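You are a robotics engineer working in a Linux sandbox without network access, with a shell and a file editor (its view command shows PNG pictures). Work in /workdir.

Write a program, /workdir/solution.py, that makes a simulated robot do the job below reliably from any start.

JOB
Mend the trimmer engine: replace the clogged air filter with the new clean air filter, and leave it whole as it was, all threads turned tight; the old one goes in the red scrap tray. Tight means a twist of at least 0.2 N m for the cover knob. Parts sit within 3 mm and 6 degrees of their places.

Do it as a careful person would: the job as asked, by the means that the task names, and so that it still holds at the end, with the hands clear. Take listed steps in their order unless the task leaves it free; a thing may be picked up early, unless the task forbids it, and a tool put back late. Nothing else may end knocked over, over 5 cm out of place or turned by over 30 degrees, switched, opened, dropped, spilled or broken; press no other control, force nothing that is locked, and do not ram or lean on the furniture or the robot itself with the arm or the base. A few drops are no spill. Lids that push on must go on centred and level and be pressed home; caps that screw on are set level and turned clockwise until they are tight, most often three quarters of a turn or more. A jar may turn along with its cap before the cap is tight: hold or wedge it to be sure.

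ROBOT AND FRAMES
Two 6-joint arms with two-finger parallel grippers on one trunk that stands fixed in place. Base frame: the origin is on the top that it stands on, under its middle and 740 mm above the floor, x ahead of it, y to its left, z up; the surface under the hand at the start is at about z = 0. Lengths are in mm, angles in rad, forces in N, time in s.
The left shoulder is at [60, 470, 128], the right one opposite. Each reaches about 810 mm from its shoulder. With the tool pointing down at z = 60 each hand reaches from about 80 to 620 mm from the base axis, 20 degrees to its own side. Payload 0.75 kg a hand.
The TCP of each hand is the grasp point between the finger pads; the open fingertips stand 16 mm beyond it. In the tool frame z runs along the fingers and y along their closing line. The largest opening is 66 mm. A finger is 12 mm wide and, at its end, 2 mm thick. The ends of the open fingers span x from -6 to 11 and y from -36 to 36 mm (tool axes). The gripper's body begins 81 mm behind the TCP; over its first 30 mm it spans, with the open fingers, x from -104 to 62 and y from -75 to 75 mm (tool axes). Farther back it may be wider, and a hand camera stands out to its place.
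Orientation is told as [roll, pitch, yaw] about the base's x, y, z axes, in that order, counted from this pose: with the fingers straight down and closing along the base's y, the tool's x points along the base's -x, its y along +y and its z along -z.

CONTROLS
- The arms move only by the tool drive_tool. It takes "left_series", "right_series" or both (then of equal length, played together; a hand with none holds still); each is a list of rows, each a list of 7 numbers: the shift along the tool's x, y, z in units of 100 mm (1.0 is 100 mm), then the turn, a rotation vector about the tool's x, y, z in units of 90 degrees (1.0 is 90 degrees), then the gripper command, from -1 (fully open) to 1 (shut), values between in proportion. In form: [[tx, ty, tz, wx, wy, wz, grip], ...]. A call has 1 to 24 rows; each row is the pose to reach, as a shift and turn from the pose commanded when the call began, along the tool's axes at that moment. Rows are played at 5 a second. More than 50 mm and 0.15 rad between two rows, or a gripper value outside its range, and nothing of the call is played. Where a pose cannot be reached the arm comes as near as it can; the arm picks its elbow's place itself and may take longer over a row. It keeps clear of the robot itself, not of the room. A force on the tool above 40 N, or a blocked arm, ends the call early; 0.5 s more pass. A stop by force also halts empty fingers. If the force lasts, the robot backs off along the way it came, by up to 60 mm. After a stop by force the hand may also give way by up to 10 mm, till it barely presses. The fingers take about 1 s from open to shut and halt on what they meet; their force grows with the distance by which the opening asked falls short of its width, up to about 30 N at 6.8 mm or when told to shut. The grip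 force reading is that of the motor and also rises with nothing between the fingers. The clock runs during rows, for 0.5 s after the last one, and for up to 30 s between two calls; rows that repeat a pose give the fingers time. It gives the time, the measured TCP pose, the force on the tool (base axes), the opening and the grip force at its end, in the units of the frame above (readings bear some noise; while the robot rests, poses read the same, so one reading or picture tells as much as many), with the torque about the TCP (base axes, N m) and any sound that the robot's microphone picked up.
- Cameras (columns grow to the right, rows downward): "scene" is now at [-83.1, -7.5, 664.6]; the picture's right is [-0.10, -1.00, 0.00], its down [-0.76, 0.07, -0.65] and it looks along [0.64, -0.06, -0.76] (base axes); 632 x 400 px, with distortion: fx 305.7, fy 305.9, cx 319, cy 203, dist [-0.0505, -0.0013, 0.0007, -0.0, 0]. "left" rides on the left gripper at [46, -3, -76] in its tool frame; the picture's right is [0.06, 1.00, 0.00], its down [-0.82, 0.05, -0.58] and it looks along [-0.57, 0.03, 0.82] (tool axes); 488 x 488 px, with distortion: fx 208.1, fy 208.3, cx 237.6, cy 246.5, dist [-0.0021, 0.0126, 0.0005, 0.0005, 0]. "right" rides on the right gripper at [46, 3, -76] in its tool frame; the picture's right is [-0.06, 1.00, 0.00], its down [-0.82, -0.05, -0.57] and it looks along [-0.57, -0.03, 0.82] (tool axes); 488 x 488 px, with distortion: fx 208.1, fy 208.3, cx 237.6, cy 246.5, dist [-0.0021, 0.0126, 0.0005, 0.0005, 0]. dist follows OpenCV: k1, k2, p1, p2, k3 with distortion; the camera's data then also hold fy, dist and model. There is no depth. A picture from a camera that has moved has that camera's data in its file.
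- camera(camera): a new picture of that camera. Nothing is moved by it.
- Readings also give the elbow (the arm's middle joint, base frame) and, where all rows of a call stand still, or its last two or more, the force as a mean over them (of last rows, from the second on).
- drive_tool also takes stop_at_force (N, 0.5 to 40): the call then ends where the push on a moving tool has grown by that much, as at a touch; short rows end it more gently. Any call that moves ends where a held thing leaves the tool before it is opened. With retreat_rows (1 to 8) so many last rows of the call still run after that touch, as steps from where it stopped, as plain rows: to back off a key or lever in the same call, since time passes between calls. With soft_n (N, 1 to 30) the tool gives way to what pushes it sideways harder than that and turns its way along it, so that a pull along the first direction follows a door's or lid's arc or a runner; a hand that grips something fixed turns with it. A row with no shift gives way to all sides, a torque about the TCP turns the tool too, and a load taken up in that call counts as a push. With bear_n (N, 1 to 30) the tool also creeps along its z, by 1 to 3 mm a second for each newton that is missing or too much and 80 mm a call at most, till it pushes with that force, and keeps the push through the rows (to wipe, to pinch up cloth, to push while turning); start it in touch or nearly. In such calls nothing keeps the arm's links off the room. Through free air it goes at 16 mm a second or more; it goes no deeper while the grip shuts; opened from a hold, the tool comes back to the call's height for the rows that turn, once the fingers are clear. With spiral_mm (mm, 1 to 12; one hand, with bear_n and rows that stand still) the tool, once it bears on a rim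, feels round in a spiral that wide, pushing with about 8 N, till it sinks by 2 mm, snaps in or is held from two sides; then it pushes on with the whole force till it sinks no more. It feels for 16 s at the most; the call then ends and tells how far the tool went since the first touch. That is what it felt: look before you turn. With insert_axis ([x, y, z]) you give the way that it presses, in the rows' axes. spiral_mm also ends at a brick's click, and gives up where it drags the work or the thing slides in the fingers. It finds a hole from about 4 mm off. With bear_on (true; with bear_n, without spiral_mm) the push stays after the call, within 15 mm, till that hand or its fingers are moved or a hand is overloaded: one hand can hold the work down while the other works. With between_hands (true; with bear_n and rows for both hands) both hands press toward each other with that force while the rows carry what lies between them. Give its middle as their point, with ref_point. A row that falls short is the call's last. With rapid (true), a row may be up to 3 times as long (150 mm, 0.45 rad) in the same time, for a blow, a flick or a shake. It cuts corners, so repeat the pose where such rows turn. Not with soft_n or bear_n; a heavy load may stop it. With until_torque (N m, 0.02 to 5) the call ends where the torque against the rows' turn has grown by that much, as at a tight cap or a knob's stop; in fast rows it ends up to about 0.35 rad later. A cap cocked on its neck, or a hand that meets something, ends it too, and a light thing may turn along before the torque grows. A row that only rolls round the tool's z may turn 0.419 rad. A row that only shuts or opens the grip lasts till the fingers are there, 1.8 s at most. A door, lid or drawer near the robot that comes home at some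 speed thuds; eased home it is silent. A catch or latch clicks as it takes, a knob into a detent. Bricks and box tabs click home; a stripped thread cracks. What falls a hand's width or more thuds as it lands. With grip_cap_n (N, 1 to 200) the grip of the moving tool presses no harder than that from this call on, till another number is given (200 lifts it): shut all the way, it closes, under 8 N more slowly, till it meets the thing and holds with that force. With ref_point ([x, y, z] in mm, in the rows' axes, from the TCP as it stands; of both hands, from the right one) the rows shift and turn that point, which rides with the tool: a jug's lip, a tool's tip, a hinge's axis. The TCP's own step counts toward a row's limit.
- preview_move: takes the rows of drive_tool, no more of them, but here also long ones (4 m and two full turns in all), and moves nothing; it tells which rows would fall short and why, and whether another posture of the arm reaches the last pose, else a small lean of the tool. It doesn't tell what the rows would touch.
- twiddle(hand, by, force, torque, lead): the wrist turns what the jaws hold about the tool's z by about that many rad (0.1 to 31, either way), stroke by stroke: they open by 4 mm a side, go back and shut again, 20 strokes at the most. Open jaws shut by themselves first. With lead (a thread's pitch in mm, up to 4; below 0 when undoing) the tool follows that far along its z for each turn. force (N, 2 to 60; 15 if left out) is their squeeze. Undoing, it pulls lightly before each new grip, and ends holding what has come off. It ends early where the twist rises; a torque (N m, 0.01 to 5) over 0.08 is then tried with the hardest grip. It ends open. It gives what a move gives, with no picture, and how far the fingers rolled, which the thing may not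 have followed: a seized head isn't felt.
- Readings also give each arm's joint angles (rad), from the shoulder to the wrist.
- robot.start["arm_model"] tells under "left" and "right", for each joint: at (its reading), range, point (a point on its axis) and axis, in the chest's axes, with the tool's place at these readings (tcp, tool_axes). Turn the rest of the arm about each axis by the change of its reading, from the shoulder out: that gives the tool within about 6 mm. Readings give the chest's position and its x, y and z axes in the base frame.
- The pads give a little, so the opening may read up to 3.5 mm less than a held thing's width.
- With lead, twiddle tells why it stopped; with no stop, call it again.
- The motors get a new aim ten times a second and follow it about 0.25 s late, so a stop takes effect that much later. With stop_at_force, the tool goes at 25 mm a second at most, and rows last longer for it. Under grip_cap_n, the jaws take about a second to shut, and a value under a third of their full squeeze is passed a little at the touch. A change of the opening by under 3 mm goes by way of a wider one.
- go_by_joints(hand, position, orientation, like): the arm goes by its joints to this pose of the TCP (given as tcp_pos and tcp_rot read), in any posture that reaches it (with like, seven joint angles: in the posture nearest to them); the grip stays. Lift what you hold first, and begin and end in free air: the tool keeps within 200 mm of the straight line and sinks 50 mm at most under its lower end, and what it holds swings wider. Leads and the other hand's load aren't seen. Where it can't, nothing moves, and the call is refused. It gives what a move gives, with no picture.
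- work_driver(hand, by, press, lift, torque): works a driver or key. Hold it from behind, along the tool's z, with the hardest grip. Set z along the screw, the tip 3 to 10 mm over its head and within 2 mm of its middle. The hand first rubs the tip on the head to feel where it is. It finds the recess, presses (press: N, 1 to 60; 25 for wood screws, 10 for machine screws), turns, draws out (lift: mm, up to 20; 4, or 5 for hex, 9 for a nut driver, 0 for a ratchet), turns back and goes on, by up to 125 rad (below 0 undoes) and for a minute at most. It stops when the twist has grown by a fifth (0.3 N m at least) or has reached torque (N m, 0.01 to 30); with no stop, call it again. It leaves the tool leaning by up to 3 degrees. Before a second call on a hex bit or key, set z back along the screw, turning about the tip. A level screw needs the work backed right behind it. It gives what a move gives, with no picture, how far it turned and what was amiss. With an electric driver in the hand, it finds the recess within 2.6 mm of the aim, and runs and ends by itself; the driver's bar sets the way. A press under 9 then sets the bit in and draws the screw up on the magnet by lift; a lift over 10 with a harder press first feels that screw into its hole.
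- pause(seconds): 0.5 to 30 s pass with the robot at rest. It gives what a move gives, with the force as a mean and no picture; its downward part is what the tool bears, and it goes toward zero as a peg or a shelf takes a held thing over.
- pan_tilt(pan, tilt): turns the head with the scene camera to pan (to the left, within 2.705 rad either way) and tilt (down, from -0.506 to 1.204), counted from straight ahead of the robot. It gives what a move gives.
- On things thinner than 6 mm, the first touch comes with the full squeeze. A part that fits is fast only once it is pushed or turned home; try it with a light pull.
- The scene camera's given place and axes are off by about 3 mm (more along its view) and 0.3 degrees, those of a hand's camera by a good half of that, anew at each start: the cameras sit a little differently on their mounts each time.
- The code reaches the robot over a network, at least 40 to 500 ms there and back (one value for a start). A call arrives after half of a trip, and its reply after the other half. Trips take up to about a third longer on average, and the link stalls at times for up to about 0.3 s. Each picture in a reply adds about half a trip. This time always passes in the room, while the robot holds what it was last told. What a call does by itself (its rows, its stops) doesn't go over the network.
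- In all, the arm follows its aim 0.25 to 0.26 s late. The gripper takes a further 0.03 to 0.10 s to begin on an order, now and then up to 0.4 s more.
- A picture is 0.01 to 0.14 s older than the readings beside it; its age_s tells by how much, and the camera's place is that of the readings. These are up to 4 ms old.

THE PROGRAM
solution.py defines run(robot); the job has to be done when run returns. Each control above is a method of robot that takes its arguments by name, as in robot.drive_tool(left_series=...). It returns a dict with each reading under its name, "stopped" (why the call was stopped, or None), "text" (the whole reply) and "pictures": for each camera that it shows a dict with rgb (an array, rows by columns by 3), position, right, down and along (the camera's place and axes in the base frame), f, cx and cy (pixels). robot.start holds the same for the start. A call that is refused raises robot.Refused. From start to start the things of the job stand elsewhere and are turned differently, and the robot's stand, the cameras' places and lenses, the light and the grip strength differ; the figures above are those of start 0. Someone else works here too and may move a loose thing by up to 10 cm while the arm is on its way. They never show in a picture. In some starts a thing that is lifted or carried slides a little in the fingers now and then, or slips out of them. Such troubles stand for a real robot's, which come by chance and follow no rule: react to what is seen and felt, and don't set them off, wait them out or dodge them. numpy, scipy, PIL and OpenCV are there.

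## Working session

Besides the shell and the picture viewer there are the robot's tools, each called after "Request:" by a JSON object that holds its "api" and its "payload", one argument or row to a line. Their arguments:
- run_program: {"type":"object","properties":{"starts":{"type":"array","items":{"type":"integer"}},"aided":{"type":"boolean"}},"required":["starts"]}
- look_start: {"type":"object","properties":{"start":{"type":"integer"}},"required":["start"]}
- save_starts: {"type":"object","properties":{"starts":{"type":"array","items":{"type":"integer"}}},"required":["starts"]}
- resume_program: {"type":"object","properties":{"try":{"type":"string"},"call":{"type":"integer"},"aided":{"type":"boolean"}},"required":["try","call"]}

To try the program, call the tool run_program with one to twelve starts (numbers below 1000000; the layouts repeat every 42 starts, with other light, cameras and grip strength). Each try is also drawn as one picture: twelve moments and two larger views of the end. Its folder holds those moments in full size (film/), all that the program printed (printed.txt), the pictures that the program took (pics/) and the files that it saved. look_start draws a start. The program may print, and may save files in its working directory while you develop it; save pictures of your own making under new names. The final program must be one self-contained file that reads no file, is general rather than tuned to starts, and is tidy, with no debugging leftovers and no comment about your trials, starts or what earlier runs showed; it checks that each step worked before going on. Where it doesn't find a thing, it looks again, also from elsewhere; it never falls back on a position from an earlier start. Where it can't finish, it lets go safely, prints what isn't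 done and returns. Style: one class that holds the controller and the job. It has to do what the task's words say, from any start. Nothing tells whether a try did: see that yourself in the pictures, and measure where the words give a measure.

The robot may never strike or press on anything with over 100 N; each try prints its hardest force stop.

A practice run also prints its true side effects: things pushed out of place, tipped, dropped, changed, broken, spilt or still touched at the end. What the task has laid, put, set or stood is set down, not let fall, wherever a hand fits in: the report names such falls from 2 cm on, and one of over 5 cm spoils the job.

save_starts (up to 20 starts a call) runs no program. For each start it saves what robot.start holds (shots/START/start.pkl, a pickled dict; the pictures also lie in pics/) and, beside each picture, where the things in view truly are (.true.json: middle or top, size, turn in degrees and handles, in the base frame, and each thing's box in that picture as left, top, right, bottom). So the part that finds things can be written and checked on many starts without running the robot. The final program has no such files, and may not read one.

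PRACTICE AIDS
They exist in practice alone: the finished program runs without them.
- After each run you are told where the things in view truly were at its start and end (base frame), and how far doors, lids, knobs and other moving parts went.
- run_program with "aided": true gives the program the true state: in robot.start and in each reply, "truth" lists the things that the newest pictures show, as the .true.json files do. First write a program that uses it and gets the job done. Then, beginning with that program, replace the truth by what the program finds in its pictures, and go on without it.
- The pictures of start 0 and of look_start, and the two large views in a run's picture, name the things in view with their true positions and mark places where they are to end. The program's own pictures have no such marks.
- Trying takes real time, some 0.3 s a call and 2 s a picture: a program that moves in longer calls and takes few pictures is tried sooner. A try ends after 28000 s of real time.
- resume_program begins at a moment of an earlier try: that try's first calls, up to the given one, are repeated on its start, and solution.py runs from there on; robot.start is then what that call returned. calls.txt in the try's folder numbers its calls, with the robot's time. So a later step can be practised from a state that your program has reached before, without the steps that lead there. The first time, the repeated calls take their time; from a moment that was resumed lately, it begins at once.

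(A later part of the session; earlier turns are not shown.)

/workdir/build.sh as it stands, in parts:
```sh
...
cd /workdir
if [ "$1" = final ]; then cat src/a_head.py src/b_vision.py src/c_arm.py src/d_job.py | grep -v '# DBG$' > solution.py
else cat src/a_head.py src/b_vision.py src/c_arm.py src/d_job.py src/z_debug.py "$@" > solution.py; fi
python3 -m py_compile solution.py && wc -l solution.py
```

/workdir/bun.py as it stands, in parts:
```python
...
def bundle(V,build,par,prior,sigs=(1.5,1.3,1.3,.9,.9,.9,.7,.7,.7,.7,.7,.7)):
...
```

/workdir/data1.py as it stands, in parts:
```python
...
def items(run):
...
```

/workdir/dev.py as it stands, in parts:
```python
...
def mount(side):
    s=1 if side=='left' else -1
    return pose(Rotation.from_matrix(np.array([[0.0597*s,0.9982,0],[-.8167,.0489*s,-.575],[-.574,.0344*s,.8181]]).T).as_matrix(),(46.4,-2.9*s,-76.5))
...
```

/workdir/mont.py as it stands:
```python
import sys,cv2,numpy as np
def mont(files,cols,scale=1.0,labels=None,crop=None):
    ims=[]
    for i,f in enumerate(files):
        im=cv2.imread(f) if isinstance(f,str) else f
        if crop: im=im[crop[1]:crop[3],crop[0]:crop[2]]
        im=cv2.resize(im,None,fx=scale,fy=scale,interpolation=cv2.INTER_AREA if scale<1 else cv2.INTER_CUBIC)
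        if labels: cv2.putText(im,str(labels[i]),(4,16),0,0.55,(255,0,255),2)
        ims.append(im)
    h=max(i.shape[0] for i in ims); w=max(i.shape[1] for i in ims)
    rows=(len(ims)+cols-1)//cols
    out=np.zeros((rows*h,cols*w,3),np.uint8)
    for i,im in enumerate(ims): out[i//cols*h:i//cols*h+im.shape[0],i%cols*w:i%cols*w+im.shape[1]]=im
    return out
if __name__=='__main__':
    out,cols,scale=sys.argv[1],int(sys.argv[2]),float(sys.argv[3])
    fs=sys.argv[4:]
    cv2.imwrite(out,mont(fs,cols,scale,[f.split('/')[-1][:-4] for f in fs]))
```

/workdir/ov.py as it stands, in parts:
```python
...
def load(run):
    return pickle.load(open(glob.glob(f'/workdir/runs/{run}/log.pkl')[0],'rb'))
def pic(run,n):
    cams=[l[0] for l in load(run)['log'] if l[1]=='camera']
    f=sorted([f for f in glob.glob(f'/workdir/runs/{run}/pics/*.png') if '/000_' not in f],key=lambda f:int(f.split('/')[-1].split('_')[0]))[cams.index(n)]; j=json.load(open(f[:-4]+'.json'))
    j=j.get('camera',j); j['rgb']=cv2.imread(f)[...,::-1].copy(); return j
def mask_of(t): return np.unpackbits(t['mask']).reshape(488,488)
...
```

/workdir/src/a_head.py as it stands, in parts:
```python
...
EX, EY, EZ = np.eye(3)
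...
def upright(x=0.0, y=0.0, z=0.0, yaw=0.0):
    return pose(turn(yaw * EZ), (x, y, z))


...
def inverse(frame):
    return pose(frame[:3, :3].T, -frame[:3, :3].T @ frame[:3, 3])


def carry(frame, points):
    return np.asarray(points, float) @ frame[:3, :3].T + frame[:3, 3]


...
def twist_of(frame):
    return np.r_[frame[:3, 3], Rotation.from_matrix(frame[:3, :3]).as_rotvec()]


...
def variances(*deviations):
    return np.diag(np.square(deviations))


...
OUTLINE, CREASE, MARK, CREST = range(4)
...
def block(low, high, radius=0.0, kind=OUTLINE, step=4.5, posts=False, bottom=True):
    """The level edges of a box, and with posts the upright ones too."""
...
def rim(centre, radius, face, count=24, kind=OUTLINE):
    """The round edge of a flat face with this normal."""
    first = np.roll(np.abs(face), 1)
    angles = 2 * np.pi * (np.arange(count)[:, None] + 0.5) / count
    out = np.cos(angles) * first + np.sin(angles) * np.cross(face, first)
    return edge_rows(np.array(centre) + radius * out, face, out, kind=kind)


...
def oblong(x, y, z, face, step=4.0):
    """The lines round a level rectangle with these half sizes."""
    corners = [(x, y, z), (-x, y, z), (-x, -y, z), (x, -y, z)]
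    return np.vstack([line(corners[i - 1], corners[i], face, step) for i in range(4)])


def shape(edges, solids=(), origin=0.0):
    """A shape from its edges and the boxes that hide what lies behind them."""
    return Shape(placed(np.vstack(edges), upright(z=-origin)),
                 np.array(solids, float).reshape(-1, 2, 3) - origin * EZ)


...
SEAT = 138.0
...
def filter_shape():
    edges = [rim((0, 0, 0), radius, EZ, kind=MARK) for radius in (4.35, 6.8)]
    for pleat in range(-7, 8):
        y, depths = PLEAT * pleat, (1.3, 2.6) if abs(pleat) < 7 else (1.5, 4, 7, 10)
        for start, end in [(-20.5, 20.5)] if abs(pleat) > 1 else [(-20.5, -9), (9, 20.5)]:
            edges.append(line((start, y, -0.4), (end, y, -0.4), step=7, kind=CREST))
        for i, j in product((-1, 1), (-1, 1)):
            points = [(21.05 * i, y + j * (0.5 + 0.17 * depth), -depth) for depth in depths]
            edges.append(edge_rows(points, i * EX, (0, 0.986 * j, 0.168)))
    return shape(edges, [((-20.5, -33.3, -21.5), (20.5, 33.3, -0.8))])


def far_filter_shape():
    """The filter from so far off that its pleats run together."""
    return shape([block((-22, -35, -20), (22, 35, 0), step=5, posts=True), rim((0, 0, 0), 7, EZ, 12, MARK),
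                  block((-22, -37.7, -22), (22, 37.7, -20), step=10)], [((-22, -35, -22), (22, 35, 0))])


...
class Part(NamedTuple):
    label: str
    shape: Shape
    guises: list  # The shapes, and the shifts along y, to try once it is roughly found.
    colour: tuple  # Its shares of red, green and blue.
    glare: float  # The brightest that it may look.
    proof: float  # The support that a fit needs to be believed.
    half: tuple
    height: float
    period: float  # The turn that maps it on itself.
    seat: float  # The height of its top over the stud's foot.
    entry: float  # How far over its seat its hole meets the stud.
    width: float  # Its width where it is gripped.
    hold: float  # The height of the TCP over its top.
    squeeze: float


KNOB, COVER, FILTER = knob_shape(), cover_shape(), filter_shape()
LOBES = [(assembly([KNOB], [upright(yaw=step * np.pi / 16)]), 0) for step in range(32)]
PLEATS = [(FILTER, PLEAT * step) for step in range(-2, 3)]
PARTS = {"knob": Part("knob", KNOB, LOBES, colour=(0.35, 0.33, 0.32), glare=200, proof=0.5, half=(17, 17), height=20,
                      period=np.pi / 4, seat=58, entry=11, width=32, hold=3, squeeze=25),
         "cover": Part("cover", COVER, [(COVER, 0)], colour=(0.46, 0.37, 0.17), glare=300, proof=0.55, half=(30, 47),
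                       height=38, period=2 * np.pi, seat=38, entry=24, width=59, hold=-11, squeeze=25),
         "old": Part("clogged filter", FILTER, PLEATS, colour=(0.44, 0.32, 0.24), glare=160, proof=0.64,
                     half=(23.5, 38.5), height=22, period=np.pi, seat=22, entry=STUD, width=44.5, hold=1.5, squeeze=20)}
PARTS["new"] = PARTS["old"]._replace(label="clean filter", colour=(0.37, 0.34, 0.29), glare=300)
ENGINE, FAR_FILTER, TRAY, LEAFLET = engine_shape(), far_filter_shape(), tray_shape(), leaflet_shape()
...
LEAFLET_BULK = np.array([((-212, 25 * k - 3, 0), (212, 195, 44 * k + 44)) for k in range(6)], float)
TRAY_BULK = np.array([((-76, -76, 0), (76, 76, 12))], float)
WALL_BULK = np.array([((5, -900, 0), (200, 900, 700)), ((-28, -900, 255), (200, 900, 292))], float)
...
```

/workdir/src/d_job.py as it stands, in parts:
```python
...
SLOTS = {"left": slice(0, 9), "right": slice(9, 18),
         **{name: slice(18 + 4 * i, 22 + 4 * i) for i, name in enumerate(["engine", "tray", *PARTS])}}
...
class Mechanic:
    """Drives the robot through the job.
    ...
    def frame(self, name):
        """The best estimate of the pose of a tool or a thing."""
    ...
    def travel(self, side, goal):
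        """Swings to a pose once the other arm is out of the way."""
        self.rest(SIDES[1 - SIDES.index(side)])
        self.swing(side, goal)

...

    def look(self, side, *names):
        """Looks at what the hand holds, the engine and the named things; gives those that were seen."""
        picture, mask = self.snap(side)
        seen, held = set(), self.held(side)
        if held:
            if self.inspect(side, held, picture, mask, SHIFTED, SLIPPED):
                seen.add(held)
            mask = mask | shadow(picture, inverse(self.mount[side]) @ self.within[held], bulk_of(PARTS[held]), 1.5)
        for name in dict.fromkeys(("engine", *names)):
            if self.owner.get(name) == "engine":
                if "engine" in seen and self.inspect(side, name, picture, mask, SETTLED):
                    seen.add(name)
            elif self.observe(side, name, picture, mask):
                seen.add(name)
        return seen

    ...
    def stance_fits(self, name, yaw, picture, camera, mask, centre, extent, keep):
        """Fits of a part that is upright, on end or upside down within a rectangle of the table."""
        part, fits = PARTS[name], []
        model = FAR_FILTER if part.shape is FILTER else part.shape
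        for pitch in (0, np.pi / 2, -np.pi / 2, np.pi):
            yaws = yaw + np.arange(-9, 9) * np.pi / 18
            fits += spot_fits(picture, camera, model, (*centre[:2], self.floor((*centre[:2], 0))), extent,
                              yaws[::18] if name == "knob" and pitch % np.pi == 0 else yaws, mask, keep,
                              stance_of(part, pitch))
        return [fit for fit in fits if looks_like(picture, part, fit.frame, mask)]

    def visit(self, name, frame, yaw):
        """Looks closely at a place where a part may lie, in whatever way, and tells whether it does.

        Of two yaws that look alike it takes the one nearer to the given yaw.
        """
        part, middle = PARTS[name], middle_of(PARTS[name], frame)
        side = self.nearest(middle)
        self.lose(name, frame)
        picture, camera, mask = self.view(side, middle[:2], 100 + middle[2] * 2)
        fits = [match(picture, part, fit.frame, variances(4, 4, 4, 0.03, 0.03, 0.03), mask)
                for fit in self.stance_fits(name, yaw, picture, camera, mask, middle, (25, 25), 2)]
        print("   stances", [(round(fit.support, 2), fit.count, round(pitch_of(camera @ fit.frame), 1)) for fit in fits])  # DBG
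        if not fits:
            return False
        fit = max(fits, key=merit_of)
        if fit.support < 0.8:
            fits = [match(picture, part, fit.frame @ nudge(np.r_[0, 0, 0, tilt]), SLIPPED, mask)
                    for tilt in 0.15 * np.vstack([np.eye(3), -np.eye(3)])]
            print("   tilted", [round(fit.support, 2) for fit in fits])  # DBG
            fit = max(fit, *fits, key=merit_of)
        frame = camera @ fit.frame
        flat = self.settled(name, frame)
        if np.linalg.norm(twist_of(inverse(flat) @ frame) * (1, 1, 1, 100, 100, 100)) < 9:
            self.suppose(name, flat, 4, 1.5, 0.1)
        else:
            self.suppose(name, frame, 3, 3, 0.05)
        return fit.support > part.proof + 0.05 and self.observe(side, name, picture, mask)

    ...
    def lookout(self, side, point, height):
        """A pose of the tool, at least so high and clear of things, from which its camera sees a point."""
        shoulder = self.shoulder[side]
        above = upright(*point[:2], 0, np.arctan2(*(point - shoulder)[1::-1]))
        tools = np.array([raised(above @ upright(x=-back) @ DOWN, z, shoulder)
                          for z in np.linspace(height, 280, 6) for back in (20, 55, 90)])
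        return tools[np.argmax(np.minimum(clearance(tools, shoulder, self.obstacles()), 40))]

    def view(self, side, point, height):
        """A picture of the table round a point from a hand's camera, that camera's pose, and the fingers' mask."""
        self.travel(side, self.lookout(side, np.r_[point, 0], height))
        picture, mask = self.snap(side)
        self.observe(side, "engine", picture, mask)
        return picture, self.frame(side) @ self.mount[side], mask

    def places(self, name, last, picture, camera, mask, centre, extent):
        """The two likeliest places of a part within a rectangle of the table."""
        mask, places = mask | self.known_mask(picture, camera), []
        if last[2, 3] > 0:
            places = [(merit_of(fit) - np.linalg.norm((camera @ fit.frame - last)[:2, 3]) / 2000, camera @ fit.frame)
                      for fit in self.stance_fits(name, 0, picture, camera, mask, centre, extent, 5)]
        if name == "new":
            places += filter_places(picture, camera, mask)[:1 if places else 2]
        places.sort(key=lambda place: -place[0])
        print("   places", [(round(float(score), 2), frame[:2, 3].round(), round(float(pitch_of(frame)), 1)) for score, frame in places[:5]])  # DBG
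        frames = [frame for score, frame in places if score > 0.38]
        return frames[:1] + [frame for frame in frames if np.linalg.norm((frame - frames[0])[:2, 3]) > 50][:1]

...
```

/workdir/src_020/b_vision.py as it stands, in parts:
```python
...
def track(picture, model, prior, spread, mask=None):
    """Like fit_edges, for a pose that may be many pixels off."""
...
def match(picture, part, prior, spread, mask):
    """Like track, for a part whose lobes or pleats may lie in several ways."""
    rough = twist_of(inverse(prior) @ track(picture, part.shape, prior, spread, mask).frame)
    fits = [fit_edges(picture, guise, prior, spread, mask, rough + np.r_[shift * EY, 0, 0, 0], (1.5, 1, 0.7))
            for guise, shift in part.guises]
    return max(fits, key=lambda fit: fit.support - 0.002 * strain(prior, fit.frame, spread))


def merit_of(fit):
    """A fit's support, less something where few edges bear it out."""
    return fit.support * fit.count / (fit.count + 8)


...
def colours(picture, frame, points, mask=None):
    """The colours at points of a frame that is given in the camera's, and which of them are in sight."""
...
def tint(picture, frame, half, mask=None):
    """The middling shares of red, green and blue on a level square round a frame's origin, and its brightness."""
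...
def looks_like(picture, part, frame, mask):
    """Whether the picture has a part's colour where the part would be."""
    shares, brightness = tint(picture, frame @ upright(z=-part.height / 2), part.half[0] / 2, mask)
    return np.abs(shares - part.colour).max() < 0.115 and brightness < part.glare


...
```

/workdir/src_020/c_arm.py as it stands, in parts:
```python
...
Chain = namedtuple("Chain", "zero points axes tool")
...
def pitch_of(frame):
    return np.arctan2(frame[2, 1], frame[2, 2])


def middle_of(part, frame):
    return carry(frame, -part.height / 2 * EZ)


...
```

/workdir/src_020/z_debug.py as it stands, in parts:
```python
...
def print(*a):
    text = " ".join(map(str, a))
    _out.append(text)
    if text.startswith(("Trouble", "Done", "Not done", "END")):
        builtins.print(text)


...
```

View /workdir/v/a.png

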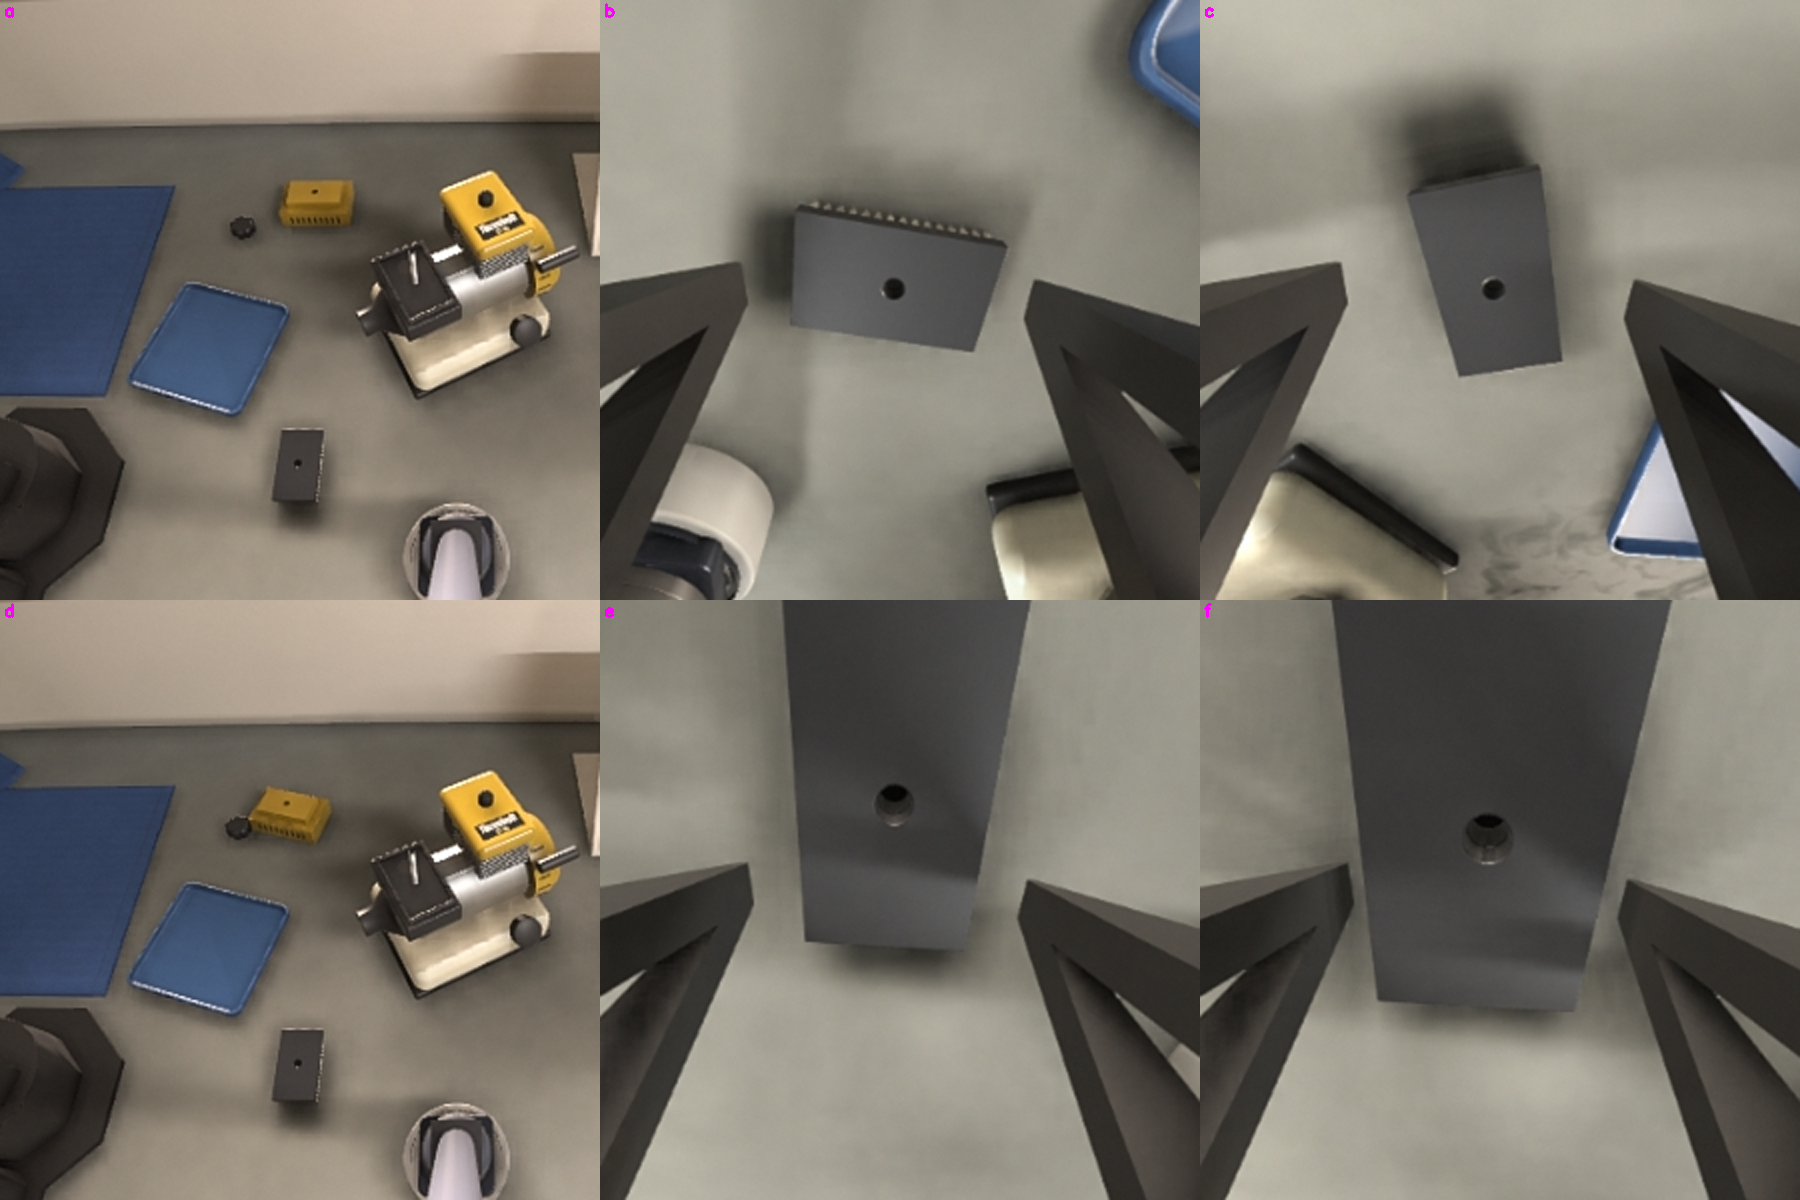

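```bash
cd /workdir && cat > t9.py <<'EOF'
from bun import *
run='023_start33'; L=load(run)
def build(p,state=''):
    return shape([oblong(p['x'],p['y'],-22,-EZ,3),rim((0,0,-22),p['r'],-EZ,16,MARK)],[((-20.5,-33.3,-21.5),(20.5,33.3,-.8))])
P=dict(x=22.2,y=38.2,r=4.3); V=[]
for t in L['traces']:
    if t['name']=='new' and t['n'] in(164,166,240,242,245,248,250,255):
        if V and V[-1]['n']==t['n']: continue
        c=pic(run,t['n']); mask=mask_of(t); f=track(c,build(P),t['prior'],variances(3,3,1.5,.01,.01,.05),mask); print(t['n'],round(f.support,2),f.count,twist_of(inverse(t['prior'])@f.frame))
        c.update(T=f.frame,mask=mask,state='',n=t['n']); V.append(c)
        print('  tint',tint(c,f.frame@upright(z=-11),11,mask))
bundle(V,build,P,dict(x=.02,y=2,r=1),(1.3,.9,.9,.7,.7,.7))
EOF
python3 t9.py
```

```text
164 0.23 96 [-1.88 -0.58  0.03  0.    0.   -0.02]
  tint (array([0.33, 0.33, 0.33], dtype=float32), np.float32(90.0))
166 0.29 96 [ 5.37 -0.58 -0.45  0.   -0.   -0.03]
  tint (array([0.34, 0.33, 0.33], dtype=float32), np.float32(80.0))Traceback (most recent call last):
  File "/workdir/t9.py", line 9, in <module>
    c=pic(run,t['n']); mask=mask_of(t); f=track(c,build(P),t['prior'],variances(3,3,1.5,.01,.01,.05),mask); print(t['n'],round(f.support,2),f.count,twist_of(inverse(t['prior'])@f.frame))
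                                          ~~~~~^^^^^^^^^^^^^^^^^^^^^^^^^^^^^^^^^^^^^^^^^^^^^^^^^^^^^^^^^^^
  File "<string>", line 469, in track
  File "<string>", line 444, in grain
IndexError: boolean index did not match indexed array along axis 0; size of axis is 400 but size of corresponding boolean axis is 488
```

```bash
cd /workdir && ls runs/023_start33/pics | grep png | head -8 | tr '\n' ' '; ls runs/023_start33/pics | grep -c png; ls runs/020_start33/pics | grep png | head -8 | tr '\n' ' '; sed -i "s/if '\/000_' not in f\],key=lambda f:int(f.split('\/')\[-1\].split('_')\[0\]))\[cams.index(n)\]/if '\/000_' not in f],key=lambda f:int(f.split('\/')[-1].split('_')[0]))[cams.index(n)-len(cams)]/" ov.py && python3 t9.py
```

```text
169_right.png 173_left.png 176_left.png 180_left.png 184_left.png 194_scene.png 196_left.png 198_left.png 37
000_left.png 000_right.png 000_scene.png 002_left.png 005_right.png 007_scene.png 009_scene.png 011_left.png 164 0.85 96 [-1.98 -0.26 -0.33 -0.01  0.    0.02]
  tint (array([0.34, 0.33, 0.33], dtype=float32), np.float32(81.0))
166 0.8 96 [-1.7  -0.58 -1.08  0.    0.    0.01]
  tint (array([0.34, 0.33, 0.33], dtype=float32), np.float32(96.0))
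240 0.78 96 [ 0.05  1.51 -1.66  0.   -0.    0.01]
  tint (array([0.34, 0.33, 0.33], dtype=float32), np.float32(79.0))
242 0.79 96 [-0.23  1.34 -1.72  0.01 -0.    0.02]
  tint (array([0.34, 0.33, 0.33], dtype=float32), np.float32(61.0))
245 0.74 96 [-0.36  1.39 -1.    0.    0.    0.01]
  tint (array([0.34, 0.33, 0.33], dtype=float32), np.float32(60.0))
248 0.81 78 [ 1.76  1.16 -1.39  0.01 -0.   -0.  ]
  tint (array([0.34, 0.33, 0.33], dtype=float32), np.float32(54.0))
250 0.82 77 [ 1.87  1.27 -1.3   0.01  0.   -0.01]
  tint (array([0.34, 0.33, 0.33], dtype=float32), np.float32(64.0))
255 0.79 96 [ 1.17  1.09 -1.08  0.01 -0.   -0.01]
  tint (array([0.34, 0.33, 0.33], dtype=float32), np.float32(60.0))
x=22.20(0.02) y=37.27(0.07) r=4.23(0.04)
support 0.862 [0.78 0.81 0.81 0.83 0.9  0.9  0.92 0.94]
```

```bash
cd /workdir && python3 - <<'EOF'
s=open('src/a_head.py').read()
s=s.replace("""    edges = [rim((0, 0, 0), radius, EZ, kind=MARK) for radius in (4.35, 6.8)]
""","""    edges = [rim((0, 0, 0), radius, EZ, kind=MARK) for radius in (4.35, 6.8)]
    edges += [oblong(22.1, 37.1, -22, -EZ, 3), rim((0, 0, -22), 4.2, -EZ, 16, MARK)]
""")
s=s.replace("""                  block((-22, -37.7, -22), (22, 37.7, -20), step=10)], [((-22, -35, -22), (22, 35, 0))])""",
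"""                  block((-22, -37.4, -22), (22, 37.4, -20), step=10), rim((0, 0, -22), 4.2, -EZ, 8, MARK)],
                 [((-22, -35, -22), (22, 35, 0))])""")
s=s.replace("    colour: tuple  # Its shares of red, green and blue.\n","    colours: tuple  # Its shares of red, green and blue, from above and from below.\n")
s=s.replace("LOBES = [","GREY, YELLOW, BROWN, CREAM = (0.35, 0.33, 0.32), (0.46, 0.37, 0.17), (0.44, 0.32, 0.24), (0.37, 0.34, 0.29)\nLOBES = [")
s=s.replace("colour=(0.35, 0.33, 0.32)","colours=(GREY, GREY)").replace("colour=(0.46, 0.37, 0.17)","colours=(YELLOW, YELLOW)").replace("colour=(0.44, 0.32, 0.24)","colours=(BROWN, GREY)").replace("colour=(0.37, 0.34, 0.29)","colours=(CREAM, GREY)")
open('src/a_head.py','w').write(s)
s=open('src/b_vision.py').read()
s=s.replace("    return np.abs(shares - part.colour).max() < 0.115 and brightness < part.glare","    from_below = int(frame[:3, 2] @ frame[:3, 3] > 0)\n    return np.abs(shares - part.colours[from_below]).max() < 0.115 and brightness < part.glare")
s=s.replace('''def merit_of(fit):
    """A fit's support, less something where few edges bear it out."""
    return fit.support * fit.count / (fit.count + 8)''','''def merit_of(fit, few=40):
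    """A fit's support, less something where few edges bear it out."""
    return fit.support * fit.count / (fit.count + few)''')
open('src/b_vision.py','w').write(s)
s=open('src/d_job.py').read()
s=s.replace("places = [(merit_of(fit) - ","places = [(merit_of(fit, 8) - ")
s=s.replace('''        model = FAR_FILTER if part.shape is FILTER else part.shape
''','''        model = FAR_FILTER if part.shape is FILTER and max(extent) > 50 else part.shape
''')
s=s.replace('''        """A picture of the table round a point from a hand's camera, that camera's pose, and the fingers' mask."""
''','''        """A picture of the table round a point from a hand's camera, that camera's pose, and the fingers' mask.

        An arm whose offsets are still unknown looks at the engine first.
        """
        if np.diag(self.spread)[SLOTS[side]][3:6].max() > 0.03 ** 2:
            self.travel(side, self.lookout(side, carry(self.frame("engine"), 40 * EX), SEAT + 130))
            self.look(side)
''')
s=s.replace('''        fits = [match(picture, part, fit.frame, variances(4, 4, 4, 0.03, 0.03, 0.03), mask)
                for fit in self.stance_fits''','''        self.note(name, camera, mask, middle, yaw)  # DBG
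        fits = [match(picture, part, fit.frame, variances(4, 4, 4, 0.03, 0.03, 0.03), mask)
                for fit in self.stance_fits''')
s=s.replace('''print("   stances", [(round(fit.support, 2), fit.count, round(pitch_of(camera @ fit.frame), 1)) for fit in fits])''','''print("   stances", *["%.2f/%d@%.1f" % (fit.support, fit.count, pitch_of(camera @ fit.frame)) for fit in fits])''')
s=s.replace('''print("   tilted", [round(fit.support, 2) for fit in fits])''','''print("   tilted", np.round([fit.support for fit in fits], 2))''')
open('src/d_job.py','w').write(s)
s=open('src/z_debug.py').read()
s=s.replace("    def look(self, side, *names):","""    def note(self, name, camera, mask, middle, yaw):
        self.traces.append(dict(n=self.n, side="", name=name, mask=np.packbits(mask), camera=camera, middle=middle, yaw=yaw, owner="note", fit=(np.eye(4), 0, 0, 0), model=None))

    def look(self, side, *names):""")
open('src/z_debug.py','w').write(s)
EOF
cat > vt.py <<'EOF'
# offline test of the stance search on pictures that precede a snapshot
from ov import *
exec(open('/workdir/src/d_job.py').read())
import os,time,re
def restore(L,n):
    m=Mechanic.__new__(Mechanic); m.__dict__.update(pickle.loads(L['snaps'][n])); m.chain={k:Chain(*v) for k,v in m.chain.items()}
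    m.scenery=[(f,{1:TRAY_BULK,2:WALL_BULK}.get(len(b),LEAFLET_BULK)) for f,b in m.scenery]; return m
def stances(m,name,c,camera,mask,middle):
    t0=time.time(); part=PARTS[name]
    fits=[match(c,part,f.frame,variances(4,4,4,.03,.03,.03),mask) for f in m.stance_fits(name,0,c,camera,mask,middle,(25,25),2)]
    fits.sort(key=lambda f:-merit_of(f))
    return ' '.join("%.2f/%d@%.1f"%(f.support,f.count,pitch_of(camera@f.frame)) for f in fits[:4])+' %.1fs'%(time.time()-t0)
if __name__=='__main__':
  rng=np.random.default_rng(0)
  for run in sorted(os.listdir('runs')):
    if run[:3] not in('020',): continue
    L=load(run); txt=open(f'runs/{run}/debug.txt').read()
    for name,n0 in re.findall(r'\[visit (\w+)\] n=(\d+)',txt):
        n=min(l[0] for l in L['log'] if l[1]=='camera' and l[0]>int(n0))
        if n not in L['snaps']: continue
        m=restore(L,n); t=[t for t in L['traces'] if t['n']==n][-1]; side=t['side']
        print(run,n,name,stances(m,name,pic(run,n),m.frame(side)@m.mount[side],mask_of(t),middle_of(PARTS[name],m.frame(name))+np.r_[rng.uniform(-15,15,2),0]))
  run='023_start33'; L=load(run); m=restore(L,min(L['snaps']))
  for t in L['traces']:
    if t['owner']=='shot': print(t['n'],t['name'],t['truth'] and t['truth']['tilt'],stances(m,t['name'],pic(run,t['n']),t['camera'],mask_of(t),middle_of(PARTS[t['name']],t['camera']@t['prior'])+np.r_[rng.uniform(-15,15,2),0]))
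EOF
python3 vt.py
```

```text
020_start12 10 new 0.87/177@0.0 0.87/177@0.0 0.86/130@3.1 0.82/81@-1.6 1.5s
020_start12 273 old 0.84/158@0.0 0.79/128@3.1 0.82/60@-1.6 0.59/134@1.6 1.6s
020_start13 10 new 0.89/176@0.0 0.89/176@0.0 0.67/134@-3.1 0.65/134@-3.1 2.0s
020_start13 320 old 0.89/162@0.0 0.89/162@0.0 0.80/130@-3.1 0.63/118@3.1 1.9s
020_start14 10 new 0.88/198@0.0 0.88/198@0.0 0.82/38@1.6 0.81/38@1.6 1.7s
020_start14 18 new 0.88/198@0.0 0.92/97@-3.1 0.67/179@-1.6 0.72/107@1.6 1.6s
020_start14 311 old 0.85/174@0.0 0.85/176@-0.0 0.84/130@-3.1 0.83/130@-3.1 1.7s
020_start17 10 new 0.86/197@0.0 0.81/197@0.0 0.82/134@-3.1 0.68/64@-1.6 1.7s
020_start17 21 new 0.85/199@0.0 0.82/63@-1.6 0.72/67@1.6 0.85/38@1.6 1.5s
020_start17 31 new 0.86/198@0.0 0.87/99@-1.6 0.85/44@-1.6 0.88/38@1.6 1.7s
020_start17 39 new 0.88/164@0.0 0.84/130@3.1 0.54/179@-1.6 0.88/38@1.6 1.6s
020_start17 383 old 0.91/165@0.0 0.91/165@0.0 0.80/130@3.1 0.64/142@1.6 1.8s
020_start2 10 new 0.95/172@-0.0 0.61/169@0.0 0.60/131@-3.1 0.55/166@1.6 1.8s
020_start2 135 new 0.91/171@-0.0 0.63/169@0.0 0.56/108@3.1 0.54/117@-1.6 1.7s
020_start2 293 old 0.97/159@0.0 0.97/160@0.0 0.65/131@1.5 0.46/164@1.5 1.1s
020_start22 10 new 0.92/176@0.0 0.92/130@3.1 0.76/109@-1.6 0.69/130@-3.1 1.8s
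020_start22 308 old 0.87/167@0.0 0.62/144@3.1 0.49/162@-0.0 0.49/164@1.6 1.8s
020_start25 10 new 0.87/174@-0.0 0.86/176@-0.0 0.85/130@3.1 0.59/164@-1.6 1.9s
020_start25 254 old 0.89/172@0.0 0.88/172@0.0 0.63/144@3.1 0.58/134@3.1 1.7s
020_start33 10 new 0.89/173@0.0 0.89/173@0.0 0.67/134@-3.1 0.55/166@1.6 1.8s
020_start33 290 old 0.91/176@0.0 0.91/176@0.0 0.83/130@3.1 0.70/129@-3.1 1.6s
020_start36 13 new 0.90/164@-0.0 0.92/130@-3.1 0.55/198@0.0 0.73/68@1.6 1.9s
020_start36 175 new 0.87/184@-0.0 0.85/184@0.0 0.85/134@-3.1 0.78/134@-3.1 1.6s
020_start36 347 old 0.94/169@0.0 0.94/169@0.0 0.51/121@-1.6 0.56/56@1.6 1.0s
020_start4 10 new 0.93/176@-0.0 0.93/176@-0.0 0.85/130@-3.1 0.68/132@-1.6 1.9s
020_start4 293 old 0.97/198@-0.0 0.97/198@-0.0 0.79/38@1.6 1.0s
020_start40 10 new 0.87/159@-0.0 0.87/159@-0.0 0.82/130@-3.1 0.65/107@1.6 1.7s
020_start40 254 old 0.97/174@0.0 0.85/134@3.1 0.72/71@-1.6 0.55/197@0.0 1.4s
020_start9 10 new 0.87/165@0.0 0.85/130@-3.1 0.73/93@-1.6 0.66/130@3.1 1.5s
162 new 180 0.91/154@-3.1 0.90/153@-3.1 0.34/38@1.6 0.33/38@-1.6 1.4s
164 new 180 0.93/96@3.1 0.71/60@1.6 0.27/158@-1.7 0.41/38@1.6 1.5s
166 new 180 0.81/130@-3.1 0.81/130@3.1 0.76/67@1.5 0.74/55@-1.6 1.5s
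169 knob 0 0.83/63@-0.0 0.80/63@-0.0 0.64/45@1.6 0.55/62@-3.1 2.6s
171 knob 0 0.73/63@-0.0 0.67/64@0.0 0.69/58@-3.1 0.63/58@3.1 2.5s
173 knob 0 0.84/57@3.1 0.82/60@-0.0 0.60/45@1.6 0.51/54@-1.6 2.2s
180 knob 0 0.79/64@0.0 0.78/64@0.0 0.80/59@3.1 0.69/57@-3.1 2.5s
182 knob 0 0.71/64@0.0 0.71/64@-0.0 0.72/60@3.1 0.69/60@3.1 2.4s
185 knob 0 0.82/63@0.0 0.82/60@-3.1 0.40/59@3.1 0.52/33@1.6 2.2s
208 cover 180 0.78/226@-3.1 0.78/226@3.1 0.65/161@0.0 0.67/101@-1.5 1.5s
210 cover 180 0.74/233@-3.1 0.74/233@-3.1 0.62/131@-1.5 0.58/163@-0.0 1.6s
212 cover 180 0.86/227@3.1 0.69/170@0.0 0.64/155@0.0 0.74/64@-1.6 1.9s
```

```bash
cd /workdir; ls; wc -l src/*; cat build.sh; ls runs | tail -30
```

```text
EP.pkl
EP2.pkl
EV.pkl
EV2.pkl
V.pkl
V2.pkl
V3.pkl
V3b.pkl
V4.pkl
V5.pkl
__pycache__
an1.py
an10.py
an11.py
an12.py
an13.py
an14.py
an2.py
an3.py
an4.py
an5.py
an6.py
an7.py
an8.py
an9.py
b1.py
b2.py
ba0.py
ba1.py
ba2.py
base.py
build.sh
bun.py
ct.py
ct2.py
data0.py
data1.py
dev.py
em.py
em2.py
em3.py
em4.py
em5.py
em6.py
exp1.py
exp2.py
exp3.py
exp4.py
fing.py
fing2.py
fing3.py
kd.py
kin.py
mc.py
mock.py
mock2.py
model0.py
model1.py
model2.py
mont.py
o0
o1
ov.py
par.pkl
par2.pkl
pics
poses0.pkl
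res.py
runs
shots
sl.pkl
sl.py
sl2.py
sl3.py
solution.py
src
src_017
src_018
src_020
start0
t1.py
t2.py
t3.py
t4.py
t5.py
t6.py
t7.py
t8.py
t9.py
tab.py
tr.py
v
vent.py
vis0.py
vis1.py
vis2.py
vt.py
wall.py
wall2.py
zoom.py
   292 src/a_head.py
   286 src/b_vision.py
   164 src/c_arm.py
   977 src/d_job.py
     3 src/r.py
    25 src/x1.py
    59 src/x2.py
   130 src/z_debug.py
  1936 total
#!/bin/bash
# build.sh [final | extra files...]
cd /workdir
if [ "$1" = final ]; then cat src/a_head.py src/b_vision.py src/c_arm.py src/d_job.py | grep -v '# DBG$' > solution.py
else cat src/a_head.py src/b_vision.py src/c_arm.py src/d_job.py src/z_debug.py "$@" > solution.py; fi
python3 -m py_compile solution.py && wc -l solution.py
018_start0
018_start2
018_start35
019_start0
019_start14
019_start15
019_start2
019_start27
019_start28
019_start31
019_start35
019_start36
019_start40
019_start6
019_start9
020_start12
020_start13
020_start14
020_start17
020_start2
020_start22
020_start25
020_start33
020_start36
020_start4
020_start40
020_start9
021_start33
022_start33
023_start33
```

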